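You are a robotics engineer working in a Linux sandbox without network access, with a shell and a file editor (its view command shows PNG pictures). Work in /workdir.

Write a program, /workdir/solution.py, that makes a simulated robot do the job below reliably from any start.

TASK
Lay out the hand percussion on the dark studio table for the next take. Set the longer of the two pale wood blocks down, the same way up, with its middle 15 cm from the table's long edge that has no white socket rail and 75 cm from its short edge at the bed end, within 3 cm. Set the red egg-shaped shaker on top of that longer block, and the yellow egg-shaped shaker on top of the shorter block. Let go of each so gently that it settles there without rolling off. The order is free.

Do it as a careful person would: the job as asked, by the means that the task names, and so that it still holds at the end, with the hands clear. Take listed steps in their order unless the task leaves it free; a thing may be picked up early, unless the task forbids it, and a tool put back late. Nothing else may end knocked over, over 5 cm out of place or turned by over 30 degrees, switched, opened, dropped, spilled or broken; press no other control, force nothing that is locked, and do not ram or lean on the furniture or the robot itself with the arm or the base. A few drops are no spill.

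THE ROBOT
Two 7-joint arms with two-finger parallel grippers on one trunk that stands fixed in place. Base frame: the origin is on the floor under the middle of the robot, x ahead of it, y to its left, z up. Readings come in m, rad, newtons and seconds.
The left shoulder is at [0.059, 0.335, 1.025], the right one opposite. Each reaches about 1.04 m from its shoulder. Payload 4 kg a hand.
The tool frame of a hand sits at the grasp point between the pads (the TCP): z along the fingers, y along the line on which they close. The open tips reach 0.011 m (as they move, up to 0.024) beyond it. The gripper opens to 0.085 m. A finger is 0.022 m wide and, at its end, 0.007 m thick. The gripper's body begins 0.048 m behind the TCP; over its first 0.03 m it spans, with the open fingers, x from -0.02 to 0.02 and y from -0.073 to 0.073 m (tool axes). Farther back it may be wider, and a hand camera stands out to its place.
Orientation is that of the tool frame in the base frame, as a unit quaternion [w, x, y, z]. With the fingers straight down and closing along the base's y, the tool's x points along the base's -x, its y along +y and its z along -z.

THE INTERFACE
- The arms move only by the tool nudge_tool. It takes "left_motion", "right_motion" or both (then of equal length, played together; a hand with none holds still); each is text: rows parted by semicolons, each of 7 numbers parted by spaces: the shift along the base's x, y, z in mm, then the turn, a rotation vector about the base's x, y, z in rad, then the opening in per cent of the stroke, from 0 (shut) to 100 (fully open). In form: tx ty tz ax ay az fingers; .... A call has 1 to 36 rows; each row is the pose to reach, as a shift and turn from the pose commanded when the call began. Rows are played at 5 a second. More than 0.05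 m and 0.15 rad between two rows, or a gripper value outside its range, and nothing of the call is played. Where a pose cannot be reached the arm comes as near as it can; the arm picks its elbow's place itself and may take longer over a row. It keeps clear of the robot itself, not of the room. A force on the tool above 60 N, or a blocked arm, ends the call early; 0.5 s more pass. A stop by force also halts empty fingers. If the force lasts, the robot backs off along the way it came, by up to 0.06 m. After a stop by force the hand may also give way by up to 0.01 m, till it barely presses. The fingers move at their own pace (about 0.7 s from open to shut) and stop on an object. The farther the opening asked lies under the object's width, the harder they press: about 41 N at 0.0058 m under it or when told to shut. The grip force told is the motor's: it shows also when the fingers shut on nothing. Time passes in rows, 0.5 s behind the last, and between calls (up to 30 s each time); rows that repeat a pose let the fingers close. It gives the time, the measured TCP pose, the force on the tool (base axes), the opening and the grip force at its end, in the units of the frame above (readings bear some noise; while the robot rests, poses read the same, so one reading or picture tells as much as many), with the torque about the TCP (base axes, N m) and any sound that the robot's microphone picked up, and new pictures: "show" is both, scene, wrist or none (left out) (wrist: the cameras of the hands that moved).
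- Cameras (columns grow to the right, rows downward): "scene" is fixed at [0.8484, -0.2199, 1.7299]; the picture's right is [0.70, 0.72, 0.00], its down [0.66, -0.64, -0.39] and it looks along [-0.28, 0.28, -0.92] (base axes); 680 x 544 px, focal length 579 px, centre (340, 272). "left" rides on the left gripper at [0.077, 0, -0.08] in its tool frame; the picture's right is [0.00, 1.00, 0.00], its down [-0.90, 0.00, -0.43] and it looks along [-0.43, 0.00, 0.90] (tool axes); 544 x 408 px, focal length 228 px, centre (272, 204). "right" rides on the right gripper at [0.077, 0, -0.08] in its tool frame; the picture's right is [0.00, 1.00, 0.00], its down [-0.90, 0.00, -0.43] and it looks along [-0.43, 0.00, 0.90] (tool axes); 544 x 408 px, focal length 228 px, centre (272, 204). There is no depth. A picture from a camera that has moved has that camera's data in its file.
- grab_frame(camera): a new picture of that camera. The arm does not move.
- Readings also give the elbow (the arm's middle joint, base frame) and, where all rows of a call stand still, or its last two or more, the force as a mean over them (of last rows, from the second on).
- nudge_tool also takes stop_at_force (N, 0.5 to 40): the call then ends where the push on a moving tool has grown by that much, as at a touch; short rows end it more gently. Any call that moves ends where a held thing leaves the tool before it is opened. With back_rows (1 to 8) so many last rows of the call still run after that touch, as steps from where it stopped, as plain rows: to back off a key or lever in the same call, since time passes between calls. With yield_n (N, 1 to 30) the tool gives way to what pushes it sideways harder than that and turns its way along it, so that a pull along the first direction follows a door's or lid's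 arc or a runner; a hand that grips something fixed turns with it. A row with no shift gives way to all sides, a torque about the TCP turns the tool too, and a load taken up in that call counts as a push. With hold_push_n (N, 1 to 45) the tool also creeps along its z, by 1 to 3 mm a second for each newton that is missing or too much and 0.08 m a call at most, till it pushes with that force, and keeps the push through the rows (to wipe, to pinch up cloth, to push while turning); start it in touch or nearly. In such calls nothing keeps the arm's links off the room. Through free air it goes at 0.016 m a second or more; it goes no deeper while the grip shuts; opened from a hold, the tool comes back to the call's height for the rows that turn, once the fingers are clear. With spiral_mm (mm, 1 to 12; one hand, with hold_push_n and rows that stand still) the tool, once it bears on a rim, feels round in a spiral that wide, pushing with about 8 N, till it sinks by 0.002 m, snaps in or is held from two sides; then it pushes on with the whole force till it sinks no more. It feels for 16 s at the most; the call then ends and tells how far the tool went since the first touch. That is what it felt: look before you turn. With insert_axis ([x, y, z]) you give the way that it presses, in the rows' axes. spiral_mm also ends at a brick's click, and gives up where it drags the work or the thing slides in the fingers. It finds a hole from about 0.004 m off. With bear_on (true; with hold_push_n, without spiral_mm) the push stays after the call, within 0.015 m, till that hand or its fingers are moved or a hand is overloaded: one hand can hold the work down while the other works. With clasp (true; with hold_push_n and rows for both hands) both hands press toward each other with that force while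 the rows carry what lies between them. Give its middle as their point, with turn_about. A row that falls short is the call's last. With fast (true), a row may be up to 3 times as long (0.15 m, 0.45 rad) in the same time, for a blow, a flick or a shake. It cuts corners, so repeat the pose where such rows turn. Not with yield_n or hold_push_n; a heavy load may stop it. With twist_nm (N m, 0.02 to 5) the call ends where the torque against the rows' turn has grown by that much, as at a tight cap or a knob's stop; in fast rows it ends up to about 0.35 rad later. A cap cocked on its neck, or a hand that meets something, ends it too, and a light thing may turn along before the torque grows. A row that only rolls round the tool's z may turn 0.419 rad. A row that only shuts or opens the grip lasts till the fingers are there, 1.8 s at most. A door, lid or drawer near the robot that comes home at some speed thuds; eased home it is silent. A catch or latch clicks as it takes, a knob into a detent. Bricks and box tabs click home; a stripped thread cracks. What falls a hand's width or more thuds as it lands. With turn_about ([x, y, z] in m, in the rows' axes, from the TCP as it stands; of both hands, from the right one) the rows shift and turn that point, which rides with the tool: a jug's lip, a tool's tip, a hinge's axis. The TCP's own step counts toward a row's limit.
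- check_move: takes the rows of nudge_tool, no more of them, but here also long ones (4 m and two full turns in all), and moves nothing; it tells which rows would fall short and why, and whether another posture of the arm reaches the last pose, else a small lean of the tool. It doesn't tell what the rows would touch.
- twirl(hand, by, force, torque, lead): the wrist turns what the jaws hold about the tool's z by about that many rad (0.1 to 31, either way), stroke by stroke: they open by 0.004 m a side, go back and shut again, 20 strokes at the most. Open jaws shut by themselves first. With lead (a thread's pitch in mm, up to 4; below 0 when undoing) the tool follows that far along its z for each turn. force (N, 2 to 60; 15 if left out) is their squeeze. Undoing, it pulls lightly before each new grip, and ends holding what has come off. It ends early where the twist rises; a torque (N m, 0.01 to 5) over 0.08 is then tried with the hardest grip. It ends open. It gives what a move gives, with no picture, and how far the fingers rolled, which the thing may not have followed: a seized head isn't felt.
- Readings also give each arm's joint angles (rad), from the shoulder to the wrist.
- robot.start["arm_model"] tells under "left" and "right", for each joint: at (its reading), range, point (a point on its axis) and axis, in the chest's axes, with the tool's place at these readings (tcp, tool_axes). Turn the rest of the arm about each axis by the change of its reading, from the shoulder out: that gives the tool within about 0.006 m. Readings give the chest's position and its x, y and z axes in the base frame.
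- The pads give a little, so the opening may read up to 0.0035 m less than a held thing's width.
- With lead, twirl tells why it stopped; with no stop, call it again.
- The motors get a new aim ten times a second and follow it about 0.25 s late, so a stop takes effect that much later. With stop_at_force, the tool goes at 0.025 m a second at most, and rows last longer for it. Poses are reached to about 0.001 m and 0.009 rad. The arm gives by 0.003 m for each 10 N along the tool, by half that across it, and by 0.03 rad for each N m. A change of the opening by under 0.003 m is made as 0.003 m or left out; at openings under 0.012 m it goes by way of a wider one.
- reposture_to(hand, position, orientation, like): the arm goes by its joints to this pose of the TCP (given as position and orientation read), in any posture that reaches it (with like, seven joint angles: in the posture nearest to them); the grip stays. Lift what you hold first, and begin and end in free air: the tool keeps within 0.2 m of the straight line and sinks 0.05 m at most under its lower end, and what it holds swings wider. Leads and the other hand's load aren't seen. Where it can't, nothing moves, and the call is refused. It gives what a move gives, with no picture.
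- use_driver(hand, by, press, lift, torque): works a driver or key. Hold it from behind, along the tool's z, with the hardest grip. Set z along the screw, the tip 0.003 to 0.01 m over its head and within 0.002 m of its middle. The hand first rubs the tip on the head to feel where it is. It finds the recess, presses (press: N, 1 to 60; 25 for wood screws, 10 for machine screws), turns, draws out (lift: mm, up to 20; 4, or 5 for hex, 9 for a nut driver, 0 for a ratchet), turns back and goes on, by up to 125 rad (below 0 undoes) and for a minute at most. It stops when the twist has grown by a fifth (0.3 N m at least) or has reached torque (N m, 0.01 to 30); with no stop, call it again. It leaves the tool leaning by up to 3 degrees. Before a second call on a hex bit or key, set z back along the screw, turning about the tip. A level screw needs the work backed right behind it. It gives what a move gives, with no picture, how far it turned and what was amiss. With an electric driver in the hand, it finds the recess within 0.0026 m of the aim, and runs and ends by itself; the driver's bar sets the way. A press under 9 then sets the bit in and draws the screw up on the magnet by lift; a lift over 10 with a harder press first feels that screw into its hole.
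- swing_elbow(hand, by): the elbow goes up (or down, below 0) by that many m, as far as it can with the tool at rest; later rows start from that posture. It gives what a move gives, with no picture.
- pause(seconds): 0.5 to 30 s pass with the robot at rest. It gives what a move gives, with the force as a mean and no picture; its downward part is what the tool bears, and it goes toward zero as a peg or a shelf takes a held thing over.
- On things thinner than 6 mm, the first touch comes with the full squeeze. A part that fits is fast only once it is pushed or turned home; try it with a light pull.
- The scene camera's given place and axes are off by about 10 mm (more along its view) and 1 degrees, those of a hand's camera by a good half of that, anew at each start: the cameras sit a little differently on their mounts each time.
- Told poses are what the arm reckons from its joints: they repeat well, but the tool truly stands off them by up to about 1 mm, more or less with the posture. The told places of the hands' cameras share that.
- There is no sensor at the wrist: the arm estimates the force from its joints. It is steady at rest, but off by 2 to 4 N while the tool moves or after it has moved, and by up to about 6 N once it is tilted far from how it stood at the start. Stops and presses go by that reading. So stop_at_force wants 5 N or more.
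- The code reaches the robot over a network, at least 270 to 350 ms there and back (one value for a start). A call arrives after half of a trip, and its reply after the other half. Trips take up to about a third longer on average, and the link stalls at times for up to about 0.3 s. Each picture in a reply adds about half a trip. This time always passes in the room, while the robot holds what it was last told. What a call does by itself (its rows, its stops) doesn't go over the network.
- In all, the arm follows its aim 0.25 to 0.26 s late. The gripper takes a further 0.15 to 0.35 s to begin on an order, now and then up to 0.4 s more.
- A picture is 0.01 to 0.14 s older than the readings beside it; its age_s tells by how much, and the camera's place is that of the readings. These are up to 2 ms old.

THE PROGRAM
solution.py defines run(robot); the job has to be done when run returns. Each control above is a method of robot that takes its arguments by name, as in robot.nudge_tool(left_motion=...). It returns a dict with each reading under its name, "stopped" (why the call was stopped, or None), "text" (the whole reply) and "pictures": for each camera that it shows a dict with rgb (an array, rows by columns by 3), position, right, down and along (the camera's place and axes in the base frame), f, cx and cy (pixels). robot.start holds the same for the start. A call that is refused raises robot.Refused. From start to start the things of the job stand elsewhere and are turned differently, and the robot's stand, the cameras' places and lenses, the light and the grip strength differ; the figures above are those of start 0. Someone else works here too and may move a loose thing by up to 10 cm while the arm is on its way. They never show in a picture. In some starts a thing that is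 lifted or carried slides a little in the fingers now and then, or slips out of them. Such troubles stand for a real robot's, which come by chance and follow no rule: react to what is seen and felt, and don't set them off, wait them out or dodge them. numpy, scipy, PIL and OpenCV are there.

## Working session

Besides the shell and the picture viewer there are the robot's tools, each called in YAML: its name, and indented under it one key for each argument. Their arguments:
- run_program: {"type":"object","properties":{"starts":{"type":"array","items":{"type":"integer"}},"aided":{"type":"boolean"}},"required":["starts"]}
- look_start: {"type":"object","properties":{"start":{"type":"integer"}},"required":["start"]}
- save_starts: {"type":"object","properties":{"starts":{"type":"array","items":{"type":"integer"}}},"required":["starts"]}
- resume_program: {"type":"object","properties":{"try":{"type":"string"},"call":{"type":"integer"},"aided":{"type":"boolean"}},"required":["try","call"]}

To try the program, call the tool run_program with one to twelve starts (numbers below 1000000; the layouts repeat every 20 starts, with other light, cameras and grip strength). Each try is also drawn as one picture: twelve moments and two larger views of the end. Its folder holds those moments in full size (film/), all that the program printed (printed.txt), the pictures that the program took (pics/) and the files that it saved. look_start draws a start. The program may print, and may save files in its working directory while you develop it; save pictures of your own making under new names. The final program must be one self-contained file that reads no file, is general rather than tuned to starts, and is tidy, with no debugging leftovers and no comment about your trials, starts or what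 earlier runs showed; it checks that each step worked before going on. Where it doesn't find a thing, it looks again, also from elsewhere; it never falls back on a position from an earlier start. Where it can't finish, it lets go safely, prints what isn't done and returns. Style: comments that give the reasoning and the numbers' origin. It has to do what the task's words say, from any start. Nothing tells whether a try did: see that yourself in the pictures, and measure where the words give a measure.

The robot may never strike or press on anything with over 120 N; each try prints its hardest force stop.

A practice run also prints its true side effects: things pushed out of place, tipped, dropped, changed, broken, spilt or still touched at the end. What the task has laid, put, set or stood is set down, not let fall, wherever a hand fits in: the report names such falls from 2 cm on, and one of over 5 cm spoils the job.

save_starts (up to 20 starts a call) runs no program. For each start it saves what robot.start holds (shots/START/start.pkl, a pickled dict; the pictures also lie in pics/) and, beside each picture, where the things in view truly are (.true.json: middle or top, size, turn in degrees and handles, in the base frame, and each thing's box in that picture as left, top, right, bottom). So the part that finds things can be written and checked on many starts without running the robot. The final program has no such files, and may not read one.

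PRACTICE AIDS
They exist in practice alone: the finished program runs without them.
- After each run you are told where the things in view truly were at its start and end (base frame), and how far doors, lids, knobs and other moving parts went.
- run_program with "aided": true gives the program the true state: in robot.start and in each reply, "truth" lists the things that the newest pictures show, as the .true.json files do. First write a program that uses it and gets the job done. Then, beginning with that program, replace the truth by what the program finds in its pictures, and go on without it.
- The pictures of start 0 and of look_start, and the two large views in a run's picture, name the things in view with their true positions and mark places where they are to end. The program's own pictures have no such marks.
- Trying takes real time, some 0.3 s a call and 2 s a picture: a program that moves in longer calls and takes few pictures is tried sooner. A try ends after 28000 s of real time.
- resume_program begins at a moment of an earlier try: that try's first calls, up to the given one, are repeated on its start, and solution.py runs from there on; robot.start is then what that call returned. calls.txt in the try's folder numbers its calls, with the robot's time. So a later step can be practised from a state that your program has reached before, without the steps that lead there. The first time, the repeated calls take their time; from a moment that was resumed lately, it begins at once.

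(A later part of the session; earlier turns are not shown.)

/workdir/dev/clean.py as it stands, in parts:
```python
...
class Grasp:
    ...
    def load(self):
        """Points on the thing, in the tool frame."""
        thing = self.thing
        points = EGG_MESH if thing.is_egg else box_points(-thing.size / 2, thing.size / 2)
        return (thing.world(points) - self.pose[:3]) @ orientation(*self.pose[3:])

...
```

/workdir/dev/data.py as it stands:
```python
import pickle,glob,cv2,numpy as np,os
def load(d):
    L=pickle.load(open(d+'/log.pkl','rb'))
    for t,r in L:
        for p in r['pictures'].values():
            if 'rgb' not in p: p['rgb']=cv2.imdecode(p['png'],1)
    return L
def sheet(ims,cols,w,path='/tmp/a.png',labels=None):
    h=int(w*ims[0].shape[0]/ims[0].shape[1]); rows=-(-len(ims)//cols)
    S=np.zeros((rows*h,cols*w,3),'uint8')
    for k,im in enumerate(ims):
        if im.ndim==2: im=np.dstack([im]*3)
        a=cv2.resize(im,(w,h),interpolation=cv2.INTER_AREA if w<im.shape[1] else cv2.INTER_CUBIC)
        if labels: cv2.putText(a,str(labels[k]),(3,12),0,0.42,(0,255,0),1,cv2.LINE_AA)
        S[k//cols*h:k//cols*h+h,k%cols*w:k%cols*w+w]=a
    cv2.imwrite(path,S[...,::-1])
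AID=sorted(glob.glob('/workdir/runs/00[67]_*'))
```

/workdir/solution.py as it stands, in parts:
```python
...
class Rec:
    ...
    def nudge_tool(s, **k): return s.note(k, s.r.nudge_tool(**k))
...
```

View /tmp/s405.png

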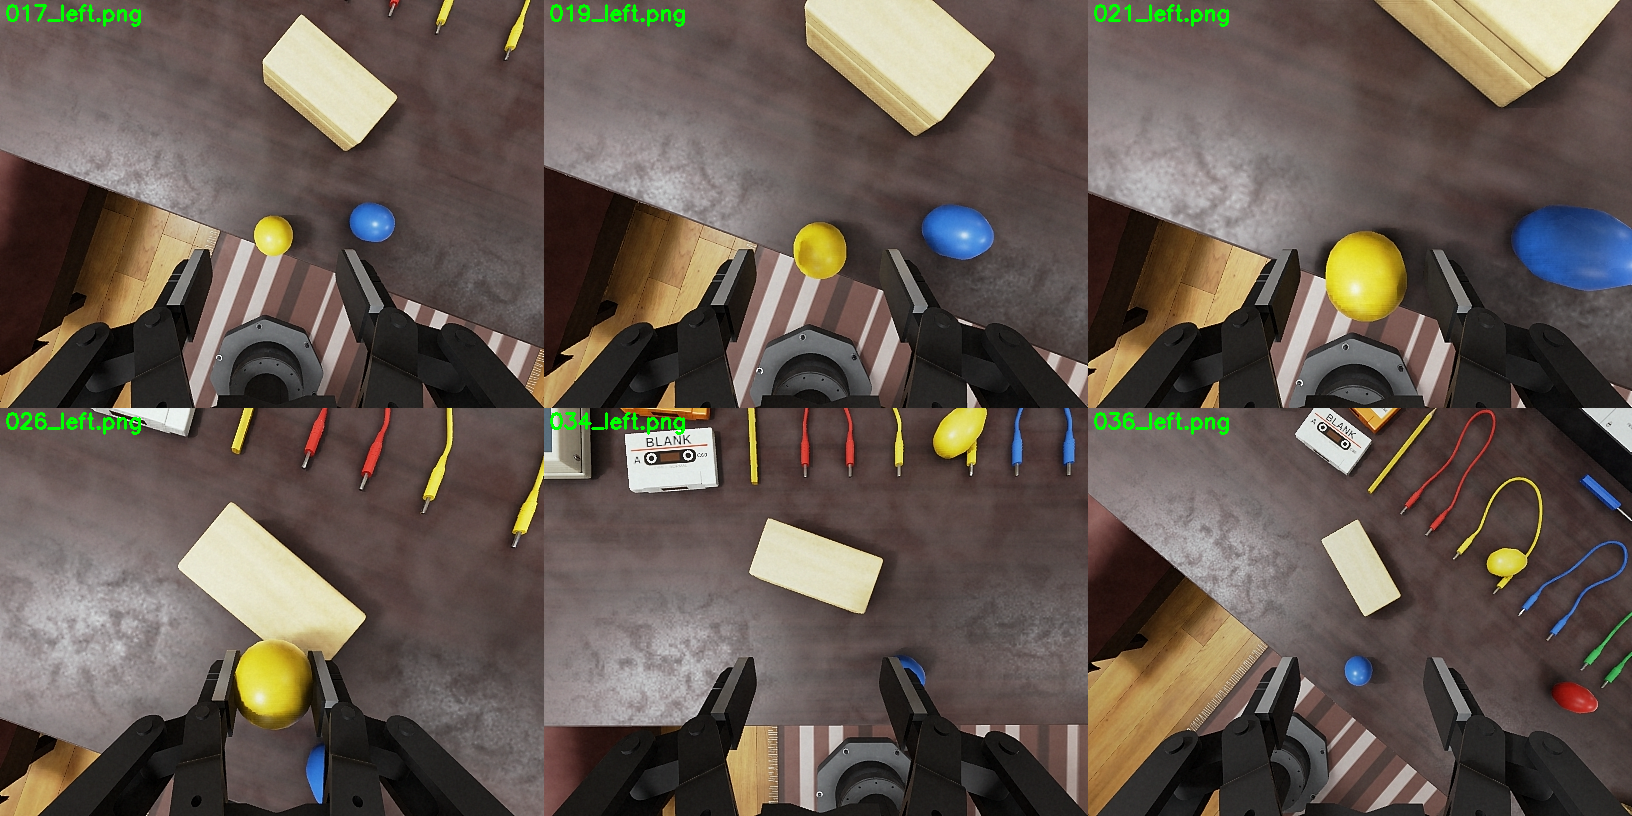

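View /tmp/s411.png

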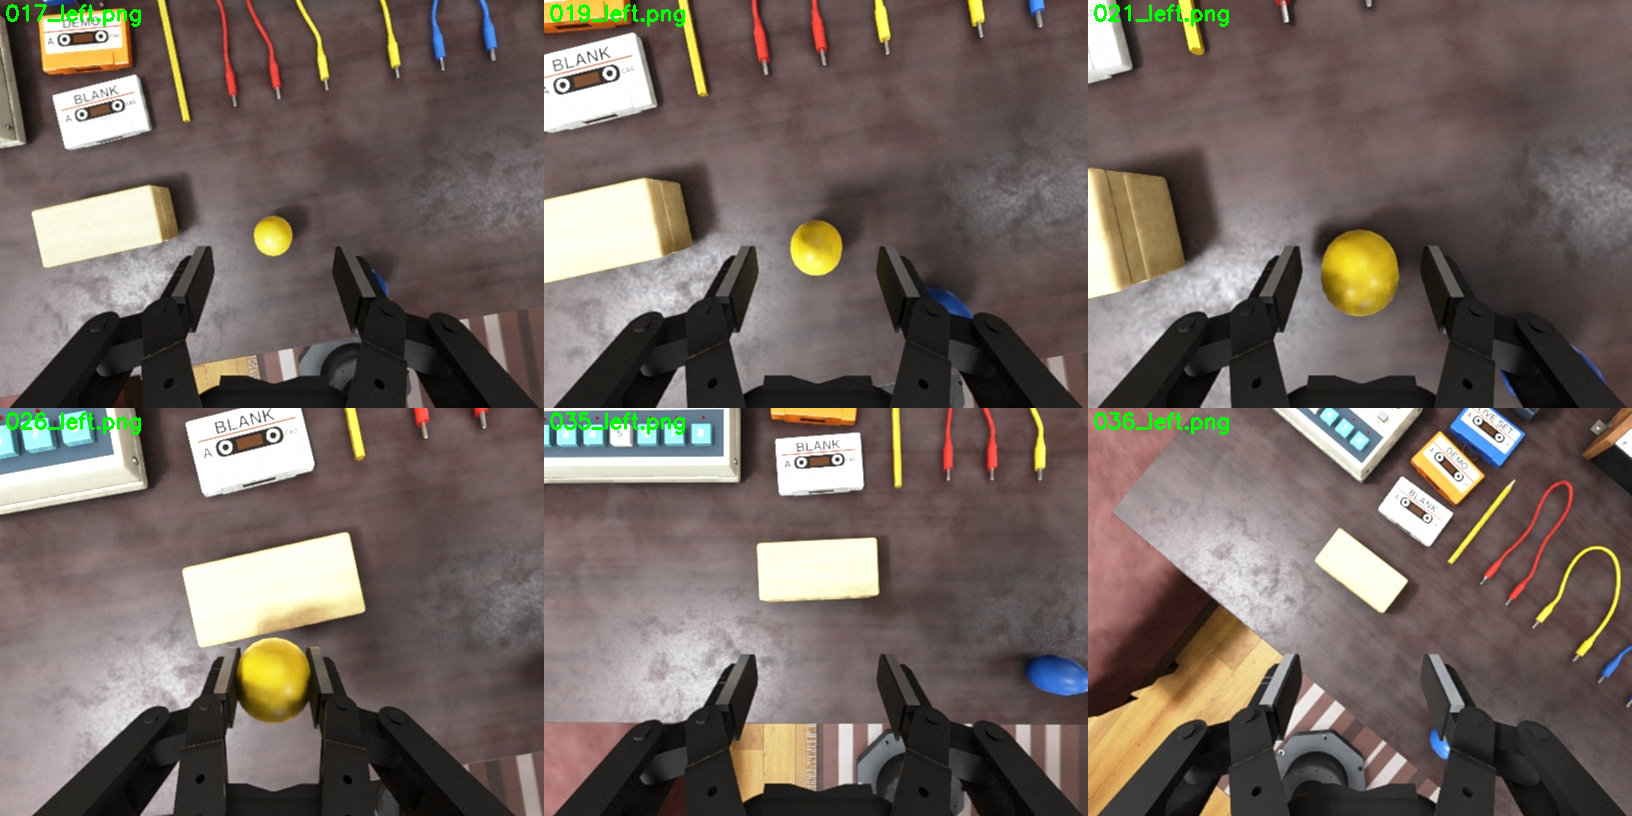

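run_program:
  starts: [405,411]

```text
start 405: the program ran to its end; ended at 191 s after 75 calls; force stops 0; side effects: none; picture: runs/020_start405/film.png
truly, at the start (base frame, m): wood block middle [0.761, -0.389, 0.746], turned 20.0 degrees; studio table front top [0.78, 0.01, 0.725], turned 0.0 degrees; egg shaker middle [0.898, -0.141, 0.752], turned -70.0 degrees; egg shaker middle [0.671, 0.222, 0.752], turned 47.0 degrees; wood block middle [0.836, 0.224, 0.746], turned 70.0 degrees; egg shaker middle [0.72, 0.13, 0.752], turned 0.0 degrees
truly, at the end (base frame, m): wood block middle [0.801, 0.02, 0.746], turned 20.0 degrees; studio table front top [0.78, 0.01, 0.725], turned 0.0 degrees; egg shaker middle [0.8, 0.02, 0.795], turned -50.0 degrees; egg shaker middle [0.836, 0.225, 0.795], turned 45.0 degrees; wood block middle [0.836, 0.224, 0.746], turned 70.0 degrees; egg shaker middle [0.72, 0.13, 0.752], turned 0.0 degrees; rechargeable battery middle [0.947, -0.429, 0.735], turned -90.0 degrees; cassette middle [0.965, 0.39, 0.731], turned -86.0 degrees; rechargeable battery middle [0.975, -0.429, 0.735], turned -90.0 degrees; purple instrument cable plug middle [0.991, -0.335, 0.731], turned -91.0 degrees
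truly, parts that move: practice pad power button slides from 0 (shut) to 3 (open) mm: -0 at the start, -0 to -0 on the way, -0 at the end; drum machine step one button slides from 0 (shut) to 3 (open) mm: -0 at the start, -0 to -0 on the way, -0 at the end; drum machine step two button slides from 0 (shut) to 3 (open) mm: -0 at the start, -0 to -0 on the way, -0 at the end; drum machine step three button slides from 0 (shut) to 3 (open) mm: -0 at the start, -0 to -0 on the way, -0 at the end; drum machine step four button slides from 0 (shut) to 3 (open) mm: -0 at the start, -0 to -0 on the way, -0 at the end; drum machine step five button slides from 0 (shut) to 3 (open) mm: -0 at the start, -0 to -0 on the way, -0 at the end; drum machine step six button slides from 0 (shut) to 3 (open) mm: -0 at the start, -0 to -0 on the way, -0 at the end; drum machine step seven button slides from 0 (shut) to 3 (open) mm: -0 at the start, -0 to -0 on the way, -0 at the end
done: the yellow egg is on the short block
done: the long block is at its place
done: the red egg is on the long block
t 190.4 calls 76 cpu 10

start 411: the program ran to its end; ended at 197 s after 75 calls; force stops 0; side effects: none; picture: runs/020_start411/film.png
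truly, at the start (base frame, m): wood block middle [0.757, -0.275, 0.746], turned 20.0 degrees; studio table front top [0.73, 0.01, 0.725], turned 0.0 degrees; egg shaker middle [0.724, -0.164, 0.752], turned 45.0 degrees; egg shaker middle [0.742, 0.218, 0.752], turned -116.0 degrees; wood block middle [0.784, 0.392, 0.746], turned -88.0 degrees; egg shaker middle [0.67, 0.13, 0.752], turned 0.0 degrees
truly, at the end (base frame, m): wood block middle [0.75, 0.018, 0.746], turned 20.0 degrees; studio table front top [0.73, 0.01, 0.725], turned 0.0 degrees; egg shaker middle [0.75, 0.02, 0.795], turned 52.0 degrees; egg shaker middle [0.783, 0.392, 0.795], turned -117.0 degrees; wood block middle [0.784, 0.392, 0.746], turned -87.0 degrees; egg shaker middle [0.67, 0.13, 0.752], turned 0.0 degrees; rechargeable battery middle [0.897, -0.429, 0.735], turned -90.0 degrees; cassette middle [0.915, 0.39, 0.731], turned -86.0 degrees; rechargeable battery middle [0.925, -0.429, 0.735], turned -90.0 degrees; purple instrument cable plug middle [0.941, -0.335, 0.731], turned -91.0 degrees; drum machine step eight button middle [0.923, 0.512, 0.768], slid to -0.0 (shut 0.0, open 0.003); purple instrument cable plug middle [0.941, -0.265, 0.731], turned 91.0 degrees; red patch cable plug middle [0.929, 0.236, 0.729], turned -91.0 degrees; parts tray middle [0.925, -0.46, 0.734], turned -90.0 degrees; drum machine step seven button middle [0.923, 0.54, 0.768], slid to -0.0 (shut 0.0, open 0.003); green patch cable plug middle [0.929, -0.187, 0.729], turned -91.0 degrees
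truly, parts that move: drum machine step eight button slides from 0 (shut) to 3 (open) mm: -0 at the start, -0 to -0 on the way, -0 at the end; drum machine step seven button slides from 0 (shut) to 3 (open) mm: -0 at the start, -0 to -0 on the way, -0 at the end; drum machine step six button slides from 0 (shut) to 3 (open) mm: -0 at the start, -0 to -0 on the way, -0 at the end; practice pad power button slides from 0 (shut) to 3 (open) mm: -0 at the start, -0 to -0 on the way, -0 at the end; drum machine step one button slides from 0 (shut) to 3 (open) mm: -0 at the start, -0 to -0 on the way, -0 at the end; drum machine step two button slides from 0 (shut) to 3 (open) mm: -0 at the start, -0 to -0 on the way, -0 at the end; drum machine step three button slides from 0 (shut) to 3 (open) mm: -0 at the start, -0 to -0 on the way, -0 at the end; drum machine step four button slides from 0 (shut) to 3 (open) mm: -0 at the start, -0 to -0 on the way, -0 at the end
done: the yellow egg is on the short block
done: the long block is at its place
done: the red egg is on the long block
t 197.1 calls 76 cpu 10
```

```bash
cd /workdir/dev; python replay.py c '020_start405' 11 26; echo; python replay.py c '020_start411' 11 26; sed -n 11,26p ../runs/020_start405/calls.txt | tr '\n' ' '; echo; sed -n 11,26p ../runs/019_start405/calls.txt | tr '\n' ' '; echo;  sed -n 11,26p ../runs/020_start411/calls.txt | tr '\n' ' '; echo; sed -n 11,26p ../runs/019_start411/calls.txt | tr '\n' ' '; ls ../runs/020_start405/pics | grep left.png | head -14 | tr '\n' ' '; ls ../runs/020_start411/pics | grep left.png | head -14 | tr '\n' ' '
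cat > probe.py <<'P'
def run(robot):
    s = robot.start
    print({k: s[k] for k in s if k in ('t','stopped') or k.startswith('left_') and 'joint' not in k and 'elbow' not in k})
    print(s.get('text','')[:600])
    r = robot.grab_frame(camera='left')
    print([t for t in r.get('truth', []) if t['name'] in ('egg shaker',)])
    r = robot.grab_frame(camera='scene')
P
cp probe.py ../solution.py
```

```text
11 43.1 step/transfer/approach l rows 6 [0.6677, 0.2218, 0.8839] 20.1 25.0 F [0.9, 1.6, -1.5] 0.0684 0.2 
12 44.4 step/transfer/approach l rows 1 [0.6677, 0.2228, 0.8841] 20.1 24.8 F [1.3, 0.6, -1.7] 0.0684 0.0 
13 46.0 step/transfer/approach l rows 4 [0.6669, 0.2218, 0.8178] 20.1 25.0 F [0.1, -0.5, -0.7] 0.0684 0.0 
14 49.6 step/transfer/approach l rows 13 [0.6675, 0.2218, 0.7582] 20.1 25.0 F [0.2, 2.1, -3.0] 0.0684 0.0 
15 52.1 tep/transfer/take_hold/fingers l rows 1 [0.6676, 0.2218, 0.7584] 20.1 25.0 F [0.3, 2.2, -3.0] 0.0463 0.0 
16 53.7 tep/transfer/take_hold/fingers l rows 3 [0.6675, 0.2217, 0.7586] 20.1 25.0 F [0.3, 2.2, -3.1] 0.0393 20.8 
17 55.4 step/transfer/bring/carry l rows 4 [0.6672, 0.2218, 0.8193] 20.0 25.2 F [-0.6, -0.2, -1.9] 0.0393 20.6 
18 57.4 step/transfer/bring/carry l rows 6 [0.7885, 0.2057, 0.8181] 20.0 25.2 F [-0.9, 2.2, -1.2] 0.0393 21.3 
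19 59.3 step/transfer/bring/carry l rows 4 [0.8317, 0.224, 0.8181] 20.0 24.8 F [0.4, 0.7, -2.1] 0.0393 20.7 
20 60.5 step/transfer/touch_down/carry l rows 2 [0.8336, 0.2239, 0.8094] 19.9 24.7 F [0.6, 0.5, -0.2] 0.0393 20.9 
21 64.2 step/transfer/touch_down/carry l rows 20 [0.8326, 0.223, 0.8019] 19.9 25.2 F [-0.9, 1.0, 0.4] 0.0393 20.2 stopped in row 14 (left hand): the force on the tool changed
22 66.5 step/transfer/withdraw/fingers l rows 5 [0.8319, 0.2233, 0.8018] 19.9 25.2 F [-0.4, 1.5, -0.3] 0.0681 0.1 
23 68.5 step/transfer/withdraw/rise l rows 6 [0.8318, 0.2236, 0.8855] 20.0 25.2 F [0.7, -0.9, -1.7] 0.0681 0.0 
24 70.1 step/find l rows 4 [0.7528, 0.223, 0.8908] 0.0 25.0 F [0.5, 1.0, -2.1] 0.0681 0.1 
25 72.5 tep/transfer/approach/stand_by l rows 6 [0.6396, 0.3354, 1.0146] 0.0 25.0 F [1.8, 1.1, -1.5] 0.0676 0.1 
26 75.4 step/transfer/approach r rows 10 [0.8936, -0.1422, 0.8831] 9.8 35.1 F [-1.1, -0.2, 1.1] 0.0684 0.2 

11 42.7 step/transfer/approach l rows 7 [0.7389, 0.2177, 0.883] -10.1 25.1 F [-2.3, -1.7, 0.1] 0.0684 0.0 
12 44.1 step/transfer/approach l rows 1 [0.7388, 0.2179, 0.8833] -10.1 25.1 F [-2.4, -1.7, -0.1] 0.0684 0.0 
13 45.7 step/transfer/approach l rows 4 [0.7391, 0.2181, 0.8179] -9.8 25.0 F [-1.8, -0.6, -0.6] 0.0684 0.0 
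14 49.4 step/transfer/approach l rows 13 [0.7393, 0.2184, 0.7584] -9.8 25.0 F [-1.4, -1.3, -0.3] 0.0684 0.1 
15 51.3 tep/transfer/take_hold/fingers l rows 1 [0.7395, 0.2184, 0.7587] -9.8 25.0 F [-1.7, -1.3, -0.2] 0.0464 0.0 
16 53.1 tep/transfer/take_hold/fingers l rows 3 [0.7394, 0.2184, 0.7589] -9.8 25.0 F [-1.6, -1.2, -0.3] 0.04 16.6 
17 54.8 step/transfer/bring/carry l rows 4 [0.7397, 0.2182, 0.818] -9.8 25.0 F [-2.0, -0.2, -0.8] 0.04 17.5 
18 57.5 step/transfer/bring/carry l rows 9 [0.7316, 0.4009, 0.8181] -10.3 25.0 F [-1.6, -0.4, -0.8] 0.04 17.2 
19 59.4 step/transfer/bring/carry l rows 4 [0.781, 0.3909, 0.817] -9.8 24.8 F [-1.7, -0.6, -1.0] 0.04 17.6 
20 60.6 step/transfer/touch_down/carry l rows 2 [0.7814, 0.3928, 0.8104] -9.8 24.9 F [-1.9, -1.1, -0.5] 0.04 16.9 
21 64.2 step/transfer/touch_down/carry l rows 22 [0.7815, 0.3923, 0.8017] -10.3 24.9 F [-2.0, 0.4, 0.8] 0.04 17.0 stopped in row 13 (left hand): the force on the tool changed
22 67.6 step/transfer/withdraw/fingers l rows 5 [0.7812, 0.3922, 0.8016] -10.3 24.9 F [-2.1, -0.7, -1.1] 0.0684 0.0 
23 69.7 step/transfer/withdraw/rise l rows 6 [0.7805, 0.3922, 0.8857] -10.3 24.9 F [-1.4, -0.5, -0.7] 0.0684 0.1 
24 71.1 step/find l rows 3 [0.7017, 0.3921, 0.8895] -0.2 25.4 F [-1.6, -0.4, 0.5] 0.0684 0.1 
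25 73.4 tep/transfer/approach/stand_by l rows 4 [0.6402, 0.3352, 1.016] 0.3 24.8 F [-0.6, -0.5, 0.0] 0.0684 0.1 
26 75.9 step/transfer/approach r rows 7 [0.7223, -0.163, 0.8828] 9.9 24.9 F [-0.1, 1.0, -0.5] 0.0684 0.1 
11 43.1 s nudge_tool 12 44.4 s nudge_tool 13 46.0 s nudge_tool 14 49.6 s nudge_tool 15 52.1 s nudge_tool 16 53.7 s nudge_tool 17 55.4 s nudge_tool 18 57.4 s nudge_tool 19 59.3 s nudge_tool 20 60.5 s nudge_tool 21 64.2 s nudge_tool 22 66.5 s nudge_tool 23 68.5 s nudge_tool 24 70.1 s nudge_tool 25 72.5 s nudge_tool 26 75.4 s nudge_tool 
11 41.4 s nudge_tool 12 42.7 s nudge_tool 13 44.3 s nudge_tool 14 48.0 s nudge_tool 15 50.7 s nudge_tool 16 52.3 s nudge_tool 17 54.0 s nudge_tool 18 56.0 s nudge_tool 19 58.0 s nudge_tool 20 59.2 s nudge_tool 21 62.4 s nudge_tool 22 64.6 s nudge_tool 23 66.6 s nudge_tool 24 68.3 s nudge_tool 25 70.8 s nudge_tool 26 74.5 s nudge_tool 
11 42.7 s nudge_tool 12 44.1 s nudge_tool 13 45.7 s nudge_tool 14 49.4 s nudge_tool 15 51.3 s nudge_tool 16 53.1 s nudge_tool 17 54.8 s nudge_tool 18 57.5 s nudge_tool 19 59.4 s nudge_tool 20 60.6 s nudge_tool 21 64.2 s nudge_tool 22 67.6 s nudge_tool 23 69.7 s nudge_tool 24 71.1 s nudge_tool 25 73.4 s nudge_tool 26 75.9 s nudge_tool 
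11 45.0 s nudge_tool 12 46.3 s nudge_tool 13 48.0 s nudge_tool 14 51.9 s nudge_tool 15 53.7 s nudge_tool 16 55.6 s nudge_tool 17 57.4 s nudge_tool 18 60.1 s nudge_tool 19 62.1 s nudge_tool 20 63.3 s nudge_tool 21 67.1 s nudge_tool 22 70.5 s nudge_tool 23 72.6 s nudge_tool 24 74.2 s nudge_tool 25 76.8 s nudge_tool 26 81.0 s nudge_tool 000_left.png 001_left.png 003_left.png 005_left.png 006_left.png 008_left.png 014_left.png 017_left.png 019_left.png 021_left.png 026_left.png 034_left.png 098_left.png 099_left.png 000_left.png 001_left.png 003_left.png 005_left.png 006_left.png 008_left.png 014_left.png 017_left.png 019_left.png 021_left.png 026_left.png 035_left.png 099_left.png 100_left.png 
```

resume_program:
  try: "019_start405"
  call: 21
  aided: true

```text
start 405: the program ran to its end; ended at 63 s after 2 calls; force stops 0; side effects: egg shaker  is still touched; picture: runs/021_start405/film.png
truly, at the start (base frame, m): wood block middle [0.761, -0.389, 0.746], turned 20.0 degrees; studio table front top [0.78, 0.01, 0.725], turned 0.0 degrees; egg shaker middle [0.898, -0.141, 0.752], turned -70.0 degrees; egg shaker middle [0.671, 0.222, 0.752], turned 47.0 degrees; wood block middle [0.836, 0.224, 0.746], turned 70.0 degrees; egg shaker middle [0.72, 0.13, 0.752], turned 0.0 degrees
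truly, at the end (base frame, m): wood block middle [0.761, -0.389, 0.746], turned 20.0 degrees; studio table front top [0.78, 0.01, 0.725], turned 0.0 degrees; egg shaker middle [0.898, -0.141, 0.752], turned -70.0 degrees; egg shaker middle [0.836, 0.224, 0.796], turned 43.0 degrees; wood block middle [0.836, 0.224, 0.746], turned 70.0 degrees; egg shaker middle [0.72, 0.13, 0.752], turned 0.0 degrees; red patch cable plug middle [0.979, 0.236, 0.729], turned -91.0 degrees; red patch cable plug middle [0.979, 0.184, 0.729], turned 90.0 degrees; yellow patch cable plug middle [0.979, 0.127, 0.729], turned 91.0 degrees; pencil middle [1.024, 0.298, 0.728], turned 2.0 degrees; cassette middle [0.965, 0.39, 0.731], turned -86.0 degrees; yellow patch cable plug middle [0.979, 0.043, 0.729], turned -106.0 degrees; red patch cable middle [1.079, 0.219, 0.727]; yellow patch cable middle [1.063, 0.096, 0.727]; blue patch cable plug middle [0.979, -0.01, 0.729], turned -91.0 degrees; blue patch cable plug middle [0.979, -0.07, 0.729], turned -97.0 degrees
truly, parts that move: practice pad power button slides from 0 (shut) to 3 (open) mm: -0 at the start, -0 to -0 on the way, -0 at the end; battery tester test button slides from 0 (shut) to 3 (open) mm: -0 at the start, -0 to -0 on the way, -0 at the end
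{'stopped': "stopped in row 12 (left hand): the force on the tool changed by as much as was asked; the commanded pose now lies on the row's line, as far along as the tool got", 't': 62.4, 'left_position': [0.8331, 0.2233, 0.8026], 'left_orientation': [-0.035, 0.962, 0.17, 0.213], 'left_ft_force': [-1.2, 1.8, 0.2], 'left_wrist_torque': [-0.31, -0.08, -0.01], 'left_opening': 0.0387, 'left_grasp_force': 19.1}
t: 62.4
left_position: [0.8331, 0.2233, 0.8026]
left_orientation: [-0.035, 0.962, 0.17, 0.213]
left_ft_force: [-1.2, 1.8, 0.2]
left_wrist_torque: [-0.31, -0.08, -0.01]
left_opening: 0.0387
left_grasp_force: 19.1
left_joint angles: [0.312, 1.122, 0.243, 0.867, 0.024, 0.796, -0.609]
left_elbow: [0.4228, 0.219, 1.206]
right_position: [0.64, -0.3339, 1.0154]
right_orientation: [0.001, 0.976, 0.0, 0.217]
right_ft_force: [-1.0, -0.3, 1.3]
right_wrist_torque: [0.04, -0.15, 0.26]
right_opening: 0.0853
right_grasp_force: 0.1
right_joint angles: [0.005, 0.384, 0.023, 1.578, -0.019, 0.742, 0.024]
right_e
[{'name': 'egg shaker', 'centre': [0.898, -0.141, 0.752], 'size': [0.042, 0.042, 0.055], 'yaw': -70.0, 'tilt': 0, 'foot_top_z': [0.725, 0.78]}, {'name': 'egg shaker', 'centre': [0.836, 0.225, 0.796], 'size': [0.042, 0.042, 0.055], 'yaw': 43.0, 'tilt': 4, 'foot_top_z': [0.767, 0.825]}, {'name': 'egg shaker', 'centre': [0.72, 0.13, 0.752], 'size': [0.042, 0.042, 0.055], 'yaw': 0.0, 'tilt': 0, 'foot_top_z': [0.725, 0.78]}]
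```

resume_program:
  try: "019_start411"
  call: 21
  aided: true

```text
start 411: the program ran to its end; ended at 68 s after 2 calls; force stops 0; side effects: egg shaker  is still touched; picture: runs/022_start411/film.png
truly, at the start (base frame, m): wood block middle [0.757, -0.275, 0.746], turned 20.0 degrees; studio table front top [0.73, 0.01, 0.725], turned 0.0 degrees; egg shaker middle [0.724, -0.164, 0.752], turned 45.0 degrees; egg shaker middle [0.742, 0.218, 0.752], turned -116.0 degrees; wood block middle [0.784, 0.392, 0.746], turned -88.0 degrees; egg shaker middle [0.67, 0.13, 0.752], turned 0.0 degrees
truly, at the end (base frame, m): wood block middle [0.757, -0.275, 0.746], turned 20.0 degrees; studio table front top [0.73, 0.01, 0.725], turned 0.0 degrees; egg shaker middle [0.724, -0.164, 0.752], turned 45.0 degrees; egg shaker middle [0.784, 0.392, 0.796], turned -122.0 degrees; wood block middle [0.784, 0.392, 0.746], turned -88.0 degrees; cassette middle [0.915, 0.39, 0.731], turned -86.0 degrees; drum machine step eight button middle [0.923, 0.512, 0.768], slid to -0.0 (shut 0.0, open 0.003); drum machine step seven button middle [0.923, 0.54, 0.768], slid to -0.0 (shut 0.0, open 0.003); pencil middle [0.974, 0.298, 0.728], turned 2.0 degrees; red patch cable plug middle [0.929, 0.236, 0.729], turned -91.0 degrees; drum machine fill button middle [0.972, 0.51, 0.768], slid to -0.0 (shut 0.0, open 0.003); drum machine step six button middle [0.923, 0.568, 0.768], slid to -0.0 (shut 0.0, open 0.003); cassette middle [1.0, 0.395, 0.731], turned -95.0 degrees; drum machine clear button middle [0.972, 0.544, 0.768], slid to -0.0 (shut 0.0, open 0.003); drum machine play button middle [1.0, 0.51, 0.768], slid to -0.0 (shut 0.0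, open 0.003); drum machine step five button middle [0.923, 0.596, 0.768], slid to -0.0 (shut 0.0, open 0.003)
truly, parts that move: drum machine step eight button slides from 0 (shut) to 3 (open) mm: -0 at the start, -0 to -0 on the way, -0 at the end; drum machine step seven button slides from 0 (shut) to 3 (open) mm: -0 at the start, -0 to -0 on the way, -0 at the end; drum machine step six button slides from 0 (shut) to 3 (open) mm: -0 at the start, -0 to -0 on the way, -0 at the end; drum machine step one button slides from 0 (shut) to 3 (open) mm: -0 at the start, -0 to -0 on the way, -0 at the end; drum machine step three button slides from 0 (shut) to 3 (open) mm: -0 at the start, -0 to -0 on the way, -0 at the end; drum machine step four button slides from 0 (shut) to 3 (open) mm: -0 at the start, -0 to -0 on the way, -0 at the end; drum machine step five button slides from 0 (shut) to 3 (open) mm: -0 at the start, -0 to -0 on the way, -0 at the end; drum machine tempo knob turns from 0 (shut) to 270 (open) degrees: 135 at the start, 135 to 135 on the way, 135 at the end
{'stopped': "stopped in row 14 (left hand): the force on the tool changed by as much as was asked; the commanded pose now lies on the row's line, as far along as the tool got", 't': 67.1, 'left_position': [0.7814, 0.3918, 0.8019], 'left_orientation': [0.019, 0.973, -0.084, 0.215], 'left_ft_force': [-1.2, -0.9, 0.1], 'left_wrist_torque': [0.12, -0.08, 0.14], 'left_opening': 0.0388, 'left_grasp_force': 15.0}
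t: 67.1
left_position: [0.7814, 0.3918, 0.8019]
left_orientation: [0.019, 0.973, -0.084, 0.215]
left_ft_force: [-1.2, -0.9, 0.1]
left_wrist_torque: [0.12, -0.08, 0.14]
left_opening: 0.0388
left_grasp_force: 15.0
left_joint angles: [-0.23, 0.97, -0.176, 1.234, 0.016, 0.532, 0.321]
left_elbow: [0.3959, 0.4139, 1.264]
right_position: [0.6394, -0.3343, 1.0155]
right_orientation: [0.001, 0.976, 0.001, 0.217]
right_ft_force: [0.4, 1.0, 0.3]
right_wrist_torque: [-0.11, 0.0, -0.08]
right_opening: 0.0852
right_grasp_force: 0.0
right_joint angles: [-0.002, 0.384, 0.016, 1.573, -0.017, 0.749, 0.026]
righ
[{'name': 'egg shaker', 'centre': [0.724, -0.164, 0.752], 'size': [0.042, 0.042, 0.055], 'yaw': 45.0, 'tilt': 0, 'foot_top_z': [0.725, 0.78]}, {'name': 'egg shaker', 'centre': [0.784, 0.392, 0.796], 'size': [0.042, 0.042, 0.055], 'yaw': -122.0, 'tilt': 3, 'foot_top_z': [0.767, 0.825]}]
```

```bash
cd /workdir/dev; cat > probe.py <<'P'
def run(robot):
    s = robot.start
    def egg(r): return [(t['centre'], t['tilt'], t['yaw']) for t in r.get('truth', []) if t['name'] == 'egg shaker' and t['centre'][1] > 0 and t['yaw'] != 0]
    print(s['t'], s['left_position'], s['left_ft_force'], s['left_opening'], s['left_grasp_force'], s['stopped'] and 'stop', egg(s))
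    for i in range(3):
        r = robot.grab_frame(camera='left')
        print(r.get('t'), egg(r))
P
cp probe.py ../solution.py
```

```text
(no output)
```

resume_program:
  try: "019_start405"
  call: 22
  aided: true

```text
start 405: the program ran to its end; ended at 66 s after 3 calls; force stops 0; side effects: egg shaker  is still touched; picture: runs/023_start405/film.png
truly, at the start (base frame, m): wood block middle [0.761, -0.389, 0.746], turned 20.0 degrees; studio table front top [0.78, 0.01, 0.725], turned 0.0 degrees; egg shaker middle [0.898, -0.141, 0.752], turned -70.0 degrees; egg shaker middle [0.671, 0.222, 0.752], turned 47.0 degrees; wood block middle [0.836, 0.224, 0.746], turned 70.0 degrees; egg shaker middle [0.72, 0.13, 0.752], turned 0.0 degrees
truly, at the end (base frame, m): wood block middle [0.761, -0.389, 0.746], turned 20.0 degrees; studio table front top [0.78, 0.01, 0.725], turned 0.0 degrees; egg shaker middle [0.898, -0.141, 0.752], turned -70.0 degrees; egg shaker middle [0.84, 0.211, 0.796], turned 40.0 degrees; wood block middle [0.836, 0.224, 0.746], turned 70.0 degrees; egg shaker middle [0.72, 0.13, 0.752], turned 0.0 degrees; red patch cable plug middle [0.979, 0.236, 0.729], turned -91.0 degrees; red patch cable plug middle [0.979, 0.184, 0.729], turned 90.0 degrees; yellow patch cable plug middle [0.979, 0.127, 0.729], turned 91.0 degrees; pencil middle [1.024, 0.298, 0.728], turned 2.0 degrees; cassette middle [0.965, 0.39, 0.731], turned -86.0 degrees; yellow patch cable plug middle [0.979, 0.043, 0.729], turned -106.0 degrees; red patch cable middle [1.079, 0.219, 0.727]; yellow patch cable middle [1.063, 0.096, 0.727]; blue patch cable plug middle [0.979, -0.01, 0.729], turned -91.0 degrees; blue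 patch cable plug middle [0.979, -0.07, 0.729], turned -97.0 degrees
64.6 [0.8335, 0.2242, 0.8026] [-0.1, 1.1, -0.6] 0.0681 0.0 None [([0.84, 0.211, 0.796], 29, 40.0)]
None [([0.84, 0.211, 0.796], 29, 40.0)]
None [([0.84, 0.211, 0.796], 30, 40.0)]
None [([0.84, 0.211, 0.796], 30, 40.0)]
```

resume_program:
  try: "019_start405"
  call: 20
  aided: true

```text
start 405: the program ran to its end; ended at 61 s after 3 calls; force stops 0; side effects: egg shaker  is still touched; picture: runs/024_start405/film.png
truly, at the start (base frame, m): wood block middle [0.761, -0.389, 0.746], turned 20.0 degrees; studio table front top [0.78, 0.01, 0.725], turned 0.0 degrees; egg shaker middle [0.898, -0.141, 0.752], turned -70.0 degrees; egg shaker middle [0.671, 0.222, 0.752], turned 47.0 degrees; wood block middle [0.836, 0.224, 0.746], turned 70.0 degrees; egg shaker middle [0.72, 0.13, 0.752], turned 0.0 degrees
truly, at the end (base frame, m): wood block middle [0.761, -0.389, 0.746], turned 20.0 degrees; studio table front top [0.78, 0.01, 0.725], turned 0.0 degrees; egg shaker middle [0.898, -0.141, 0.752], turned -70.0 degrees; egg shaker middle [0.836, 0.225, 0.803], turned 43.0 degrees; wood block middle [0.836, 0.224, 0.746], turned 70.0 degrees; egg shaker middle [0.72, 0.13, 0.752], turned 0.0 degrees; red patch cable plug middle [0.979, 0.236, 0.729], turned -91.0 degrees; red patch cable plug middle [0.979, 0.184, 0.729], turned 90.0 degrees; yellow patch cable plug middle [0.979, 0.127, 0.729], turned 91.0 degrees; pencil middle [1.024, 0.298, 0.728], turned 2.0 degrees; cassette middle [0.965, 0.39, 0.731], turned -86.0 degrees; yellow patch cable plug middle [0.979, 0.043, 0.729], turned -106.0 degrees; red patch cable middle [1.079, 0.219, 0.727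]; yellow patch cable middle [1.063, 0.096, 0.727]; blue patch cable plug middle [0.979, -0.01, 0.729], turned -91.0 degrees; blue patch cable plug middle [0.979, -0.07, 0.729], turned -97.0 degrees
truly, parts that move: practice pad power button slides from 0 (shut) to 3 (open) mm: -0 at the start, -0 to -0 on the way, -0 at the end; battery tester test button slides from 0 (shut) to 3 (open) mm: -0 at the start, -0 to -0 on the way, -0 at the end
59.2 [0.8336, 0.2233, 0.8091] [0.6, 1.5, -1.3] 0.0387 19.1 None [([0.836, 0.225, 0.802], 3, 43.0)]
None [([0.836, 0.225, 0.802], 3, 43.0)]
None [([0.836, 0.225, 0.803], 4, 43.0)]
None [([0.836, 0.225, 0.803], 4, 43.0)]
```

resume_program:
  try: "019_start411"
  call: 22
  aided: true

```text
start 411: the program ran to its end; ended at 72 s after 3 calls; force stops 0; side effects: egg shaker  on the floor; picture: runs/025_start411/film.png
truly, at the start (base frame, m): wood block middle [0.757, -0.275, 0.746], turned 20.0 degrees; studio table front top [0.73, 0.01, 0.725], turned 0.0 degrees; egg shaker middle [0.724, -0.164, 0.752], turned 45.0 degrees; egg shaker middle [0.742, 0.218, 0.752], turned -116.0 degrees; wood block middle [0.784, 0.392, 0.746], turned -88.0 degrees; egg shaker middle [0.67, 0.13, 0.752], turned 0.0 degrees
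truly, at the end (base frame, m): wood block middle [0.757, -0.275, 0.746], turned 20.0 degrees; studio table front top [0.73, 0.01, 0.725], turned 0.0 degrees; egg shaker middle [0.724, -0.164, 0.752], turned 45.0 degrees; wood block middle [0.784, 0.392, 0.746], turned -88.0 degrees; cassette middle [0.915, 0.39, 0.731], turned -86.0 degrees; drum machine step eight button middle [0.923, 0.512, 0.768], slid to -0.0 (shut 0.0, open 0.003); drum machine step seven button middle [0.923, 0.54, 0.768], slid to -0.0 (shut 0.0, open 0.003); pencil middle [0.974, 0.298, 0.728], turned 2.0 degrees; red patch cable plug middle [0.929, 0.236, 0.729], turned -91.0 degrees; drum machine fill button middle [0.972, 0.51, 0.768], slid to -0.0 (shut 0.0, open 0.003); drum machine step six button middle [0.923, 0.568, 0.768], slid to -0.0 (shut 0.0, open 0.003); cassette middle [1.0, 0.395, 0.731], turned -95.0 degrees; drum machine clear button middle [0.972, 0.544, 0.768], slid to -0.0 (shut 0.0, open 0.003); drum machine step five button middle [0.923, 0.596, 0.768], slid to -0.0 (shut 0.0, open 0.003); drum machine play button middle [1.0, 0.51, 0.768], slid to -0.0 (shut 0.0, open 0.003); red patch cable plug middle [0.929, 0.184, 0.729], turned 90.0 degrees
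truly, parts that move: drum machine step eight button slides from 0 (shut) to 3 (open) mm: -0 at the start, -0 to -0 on the way, -0 at the end; drum machine step seven button slides from 0 (shut) to 3 (open) mm: -0 at the start, -0 to -0 on the way, -0 at the end; drum machine fill button slides from 0 (shut) to 3 (open) mm: -0 at the start, -0 to -0 on the way, -0 at the end; drum machine step six button slides from 0 (shut) to 3 (open) mm: -0 at the start, -0 to -0 on the way, -0 at the end; drum machine clear button slides from 0 (shut) to 3 (open) mm: -0 at the start, -0 to -0 on the way, -0 at the end; drum machine step five button slides from 0 (shut) to 3 (open) mm: -0 at the start, -0 to -0 on the way, -0 at the end; drum machine play button slides from 0 (shut) to 3 (open) mm: -0 at the start, -0 to -0 on the way, -0 at the end
70.5 [0.781, 0.3917, 0.8018] [-1.3, -0.4, 0.2] 0.0684 0.0 None [([0.489, 0.34, 0.034], 172, -24.0)]
None [([0.521, 0.485, 0.028], 156, -30.0)]
None [([0.576, 0.662, 0.024], 132, -15.0)]
None [([0.615, 0.69, 0.022], 74, -179.0)]
```

resume_program:
  try: "019_start405"
  call: 16
  aided: true

```text
start 405: the program ran to its end; ended at 54 s after 3 calls; force stops 0; side effects: egg shaker  is still touched; picture: runs/026_start405/film.png
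truly, at the start (base frame, m): wood block middle [0.761, -0.389, 0.746], turned 20.0 degrees; studio table front top [0.78, 0.01, 0.725], turned 0.0 degrees; egg shaker middle [0.898, -0.141, 0.752], turned -70.0 degrees; egg shaker middle [0.671, 0.222, 0.752], turned 47.0 degrees; wood block middle [0.836, 0.224, 0.746], turned 70.0 degrees; egg shaker middle [0.72, 0.13, 0.752], turned 0.0 degrees
truly, at the end (base frame, m): wood block middle [0.761, -0.389, 0.746], turned 20.0 degrees; studio table front top [0.78, 0.01, 0.725], turned 0.0 degrees; egg shaker middle [0.898, -0.141, 0.752], turned -70.0 degrees; egg shaker middle [0.671, 0.224, 0.753], turned 45.0 degrees; wood block middle [0.836, 0.224, 0.746], turned 70.0 degrees; egg shaker middle [0.72, 0.13, 0.752], turned 0.0 degrees; red patch cable plug middle [0.979, 0.236, 0.729], turned -91.0 degrees; red patch cable plug middle [0.979, 0.184, 0.729], turned 90.0 degrees; yellow patch cable plug middle [0.979, 0.127, 0.729], turned 91.0 degrees; cassette middle [0.965, 0.39, 0.731], turned -86.0 degrees; yellow patch cable plug middle [0.979, 0.043, 0.729], turned -106.0 degrees; pencil middle [1.024, 0.298, 0.728], turned 2.0 degrees; blue patch cable plug middle [0.979, -0.01, 0.729], turned -91.0 degrees; red patch cable middle [1.079, 0.219, 0.727]; yellow patch cable middle [1.063, 0.096, 0.727]; blue patch cable plug middle [0.979, -0.07, 0.729], turned -97.0 degrees
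truly, parts that move: practice pad power button slides from 0 (shut) to 3 (open) mm: -0 at the start, -0 to -0 on the way, -0 at the end; battery tester test button slides from 0 (shut) to 3 (open) mm: -0 at the start, -0 to -0 on the way, -0 at the end
52.3 [0.6675, 0.2226, 0.7593] [1.1, 1.6, -0.5] 0.0393 21.0 None [([0.671, 0.224, 0.753], 0, 45.0)]
None [([0.671, 0.224, 0.753], 0, 45.0)]
None [([0.671, 0.224, 0.753], 0, 45.0)]
None [([0.671, 0.224, 0.753], 0, 45.0)]
```

resume_program:
  try: "019_start411"
  call: 16
  aided: true

```text
start 411: the program ran to its end; ended at 57 s after 3 calls; force stops 0; side effects: egg shaker  is still touched; picture: runs/027_start411/film.png
truly, at the start (base frame, m): wood block middle [0.757, -0.275, 0.746], turned 20.0 degrees; studio table front top [0.73, 0.01, 0.725], turned 0.0 degrees; egg shaker middle [0.724, -0.164, 0.752], turned 45.0 degrees; egg shaker middle [0.742, 0.218, 0.752], turned -116.0 degrees; wood block middle [0.784, 0.392, 0.746], turned -88.0 degrees; egg shaker middle [0.67, 0.13, 0.752], turned 0.0 degrees
truly, at the end (base frame, m): wood block middle [0.757, -0.275, 0.746], turned 20.0 degrees; studio table front top [0.73, 0.01, 0.725], turned 0.0 degrees; egg shaker middle [0.724, -0.164, 0.752], turned 45.0 degrees; egg shaker middle [0.742, 0.217, 0.753], turned -118.0 degrees; wood block middle [0.784, 0.392, 0.746], turned -88.0 degrees; egg shaker middle [0.67, 0.13, 0.752], turned 0.0 degrees; red patch cable plug middle [0.929, 0.236, 0.729], turned -91.0 degrees; red patch cable plug middle [0.929, 0.184, 0.729], turned 90.0 degrees; yellow patch cable plug middle [0.929, 0.127, 0.729], turned 91.0 degrees; pencil middle [0.974, 0.298, 0.728], turned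 2.0 degrees; cassette middle [0.915, 0.39, 0.731], turned -86.0 degrees; yellow patch cable plug middle [0.929, 0.043, 0.729], turned -106.0 degrees; red patch cable middle [1.029, 0.219, 0.727]; blue patch cable plug middle [0.929, -0.01, 0.729], turned -91.0 degrees; yellow patch cable middle [1.013, 0.096, 0.727]; cassette middle [1.0, 0.395, 0.731], turned -95.0 degrees
truly, parts that move: drum machine step eight button slides from 0 (shut) to 3 (open) mm: -0 at the start, -0 to -0 on the way, -0 at the end; drum machine step seven button slides from 0 (shut) to 3 (open) mm: -0 at the start, -0 to -0 on the way, -0 at the end; drum machine step six button slides from 0 (shut) to 3 (open) mm: -0 at the start, -0 to -0 on the way, -0 at the end; drum machine step one button slides from 0 (shut) to 3 (open) mm: -0 at the start, -0 to -0 on the way, -0 at the end; drum machine step three button slides from 0 (shut) to 3 (open) mm: -0 at the start, -0 to -0 on the way, -0 at the end; drum machine step four button slides from 0 (shut) to 3 (open) mm: -0 at the start, -0 to -0 on the way, -0 at the end; drum machine step five button slides from 0 (shut) to 3 (open) mm: -0 at the start, -0 to -0 on the way, -0 at the end; drum machine tempo knob turns from 0 (shut) to 270 (open) degrees: 135 at the start, 135 to 135 on the way, 135 at the end
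55.6 [0.7391, 0.2174, 0.7585] [-2.1, -1.0, 0.0] 0.04 17.1 None [([0.742, 0.217, 0.753], 0, -118.0)]
None [([0.742, 0.217, 0.753], 0, -118.0)]
None [([0.742, 0.217, 0.753], 0, -118.0)]
None [([0.742, 0.217, 0.753], 0, -118.0)]
```

resume_program:
  try: "019_start411"
  call: 18
  aided: true

```text
start 411: the program ran to its end; ended at 62 s after 3 calls; force stops 0; side effects: egg shaker  is still touched; picture: runs/028_start411/film.png
truly, at the start (base frame, m): wood block middle [0.757, -0.275, 0.746], turned 20.0 degrees; studio table front top [0.73, 0.01, 0.725], turned 0.0 degrees; egg shaker middle [0.724, -0.164, 0.752], turned 45.0 degrees; egg shaker middle [0.742, 0.218, 0.752], turned -116.0 degrees; wood block middle [0.784, 0.392, 0.746], turned -88.0 degrees; egg shaker middle [0.67, 0.13, 0.752], turned 0.0 degrees
truly, at the end (base frame, m): wood block middle [0.757, -0.275, 0.746], turned 20.0 degrees; studio table front top [0.73, 0.01, 0.725], turned 0.0 degrees; egg shaker middle [0.724, -0.164, 0.752], turned 45.0 degrees; egg shaker middle [0.734, 0.401, 0.812], turned -121.0 degrees; wood block middle [0.784, 0.392, 0.746], turned -88.0 degrees; cassette middle [0.915, 0.39, 0.731], turned -86.0 degrees; drum machine step eight button middle [0.923, 0.512, 0.768], slid to -0.0 (shut 0.0, open 0.003); drum machine step seven button middle [0.923, 0.54, 0.768], slid to -0.0 (shut 0.0, open 0.003); drum machine step six button middle [0.923, 0.568, 0.768], slid to -0.0 (shut 0.0, open 0.003); drum machine fill button middle [0.972, 0.51, 0.768], slid to -0.0 (shut 0.0, open 0.003); red patch cable plug middle [0.929, 0.236, 0.729], turned -91.0 degrees; pencil middle [0.974, 0.298, 0.728], turned 2.0 degrees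; drum machine step five button middle [0.923, 0.596, 0.768], slid to -0.0 (shut 0.0, open 0.003); cassette middle [1.0, 0.395, 0.731], turned -95.0 degrees; drum machine clear button middle [0.972, 0.544, 0.768], slid to -0.0 (shut 0.0, open 0.003); egg shaker middle [0.67, 0.13, 0.752], turned 0.0 degrees
truly, parts that move: drum machine step eight button slides from 0 (shut) to 3 (open) mm: -0 at the start, -0 to -0 on the way, -0 at the end; drum machine step seven button slides from 0 (shut) to 3 (open) mm: -0 at the start, -0 to -0 on the way, -0 at the end; drum machine step six button slides from 0 (shut) to 3 (open) mm: -0 at the start, -0 to -0 on the way, -0 at the end; drum machine fill button slides from 0 (shut) to 3 (open) mm: -0 at the start, -0 to -0 on the way, -0 at the end; drum machine step five button slides from 0 (shut) to 3 (open) mm: -0 at the start, -0 to -0 on the way, -0 at the end; drum machine clear button slides from 0 (shut) to 3 (open) mm: -0 at the start, -0 to -0 on the way, -0 at the end
60.1 [0.7307, 0.4011, 0.8184] [-1.1, -0.5, -0.8] 0.0388 15.4 None [([0.733, 0.401, 0.812], 0, -121.0)]
None [([0.734, 0.401, 0.812], 0, -121.0)]
None [([0.733, 0.401, 0.812], 0, -121.0)]
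None [([0.734, 0.401, 0.812], 0, -121.0)]
```

```bash
cd /workdir/dev; cat > t_tilt.py <<'P'
import glob,pickle,numpy as np
# tilt of held eggs in aided logs
for d in sorted(glob.glob('/workdir/runs/*/log.pkl')):
    try: L=pickle.load(open(d,'rb'))
    except Exception as e: continue
    if not isinstance(L,list) or len(L[0])!=3 or 'truth' not in L[0][2]: continue
    out=[]
    for tag,k,r in L:
        for h in ('left','right'):
            if h+'_motion' in k and ('carry' in tag or 'fingers' in tag or 'take_hold' in tag):
                p=np.array(r[h+'_position'])
                for t in r.get('truth',[]):
                    if t['name']=='egg shaker' and np.linalg.norm(p-t['centre'])<0.02:
                        out.append(('T' if 'touch' in tag else 'W' if 'withdraw' in tag else 'c' if 'carry' in tag else 'g')+str(t['tilt']))
    print(d.split('/')[3],' '.join(out))
P
python t_tilt.py | tail -50
```

```text
008_start0 g0 g0 c0 c0 c0 T0 T0 W0 g0 g0 c0 c0 c0 T0 T0 W0
008_start11 g0 g0 c0 c0 c0 T0 T0 W0 g0 g0 c1 c0 c1 T0 T0 W0
008_start18 g0 g0 c0 c0 c0 T0 T0 W0 g0 g0 c1 c0 c1 T1 T0 W0
009_start24 g0 g0 c0 c0 c0 T0 T0 W0 g0 g0 c0 c0 c0 T0 T0 W0
009_start25 g0 g0 c1 c1 c0 T0 T0 W0 g0 g0 c0 c0 c0 T0 T0 W0
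009_start30 g0 g0 c0 c0 c0 T0 T0 W0 g0 g0 c0 c1 c1 T0 T1 W0
009_start32 g0 g0 c0 c1 c1 T0 T0 W0 g0 g0 c1 c0 c1 c0 c1 T0 T0 W0
009_start34 g0 g0 c0 c0 c0 T0 T0 W0 g0 g0 c0 c1 c1 T1 T1 W0
009_start36 g0 g0 c1 c0 c0 T0 T0 W0 g0 g0 c0 c0 c1 T0 T1 W0
010_start41 g0 g0 c0 g96 g96 c96 c96 c96 T96 T96 W96 g0 g0 c0 g96 g96 c96 c97 c97 T96 T96 W96
010_start43 g0 g0 c0 g96 g96 c96 c97 c96 T96 T97 W96
010_start48 g0 g0 c1 g96 g96 c96 c96 c96 T96 T93 W96
010_start49 g0 g0 c0 g0 g0 c0 c0 c0 T0 T0 W0 g0 g0 c0
```

```bash
cd /workdir/dev; cat > probe_head.py <<'P'
import numpy as np, math
from scipy.spatial.transform import Rotation
class P:
    def __init__(s, robot, grip=0.036, h='left'):
        s.r = robot; s.g = grip; s.h = h; s.st = robot.start; s.show('start', robot.start)
    def show(s, tag, r):
        s.st = r; h = s.h; p = np.array(r[h+'_position'])
        e = [(t['centre'], t['tilt'], t['yaw']) for t in r.get('truth', []) if t['name'] == 'egg shaker' and np.linalg.norm(p - t['centre']) < 0.07]
        print(tag, r['t'], r[h+'_position'], r[h+'_ft_force'], r[h+'_opening'], r[h+'_grasp_force'], 'stop' if r['stopped'] else '', e)
    def go(s, tag, d=(0,0,0), rot=(0,0,0), g=None, n=1, hold=0, **k):
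        g = s.g if g is None else g
        rows = [[*(np.array(d)*i/n), *(np.array(rot)*i/n), (s.g+(g-s.g)*i/n)/0.085*100] for i in list(range(1, n+1))+[n]*hold]
        s.g = g
        s.show(tag, s.r.nudge_tool(**{s.h+'_motion': '; '.join(' '.join('%.4f' % v for v in r) for r in rows)}, show='wrist', **k))
P
cat probe_head.py - > ../solution.py <<'P'
def run(robot):
    p = P(robot)
    p.go('wait', hold=10)
    p.go('wait', hold=10)
    for g in (0.040, 0.044, 0.044, 0.048, 0.048, 0.056, 0.068):
        p.go('open %.3f' % g, g=g, hold=2)
P
```

```text
(no output)
```

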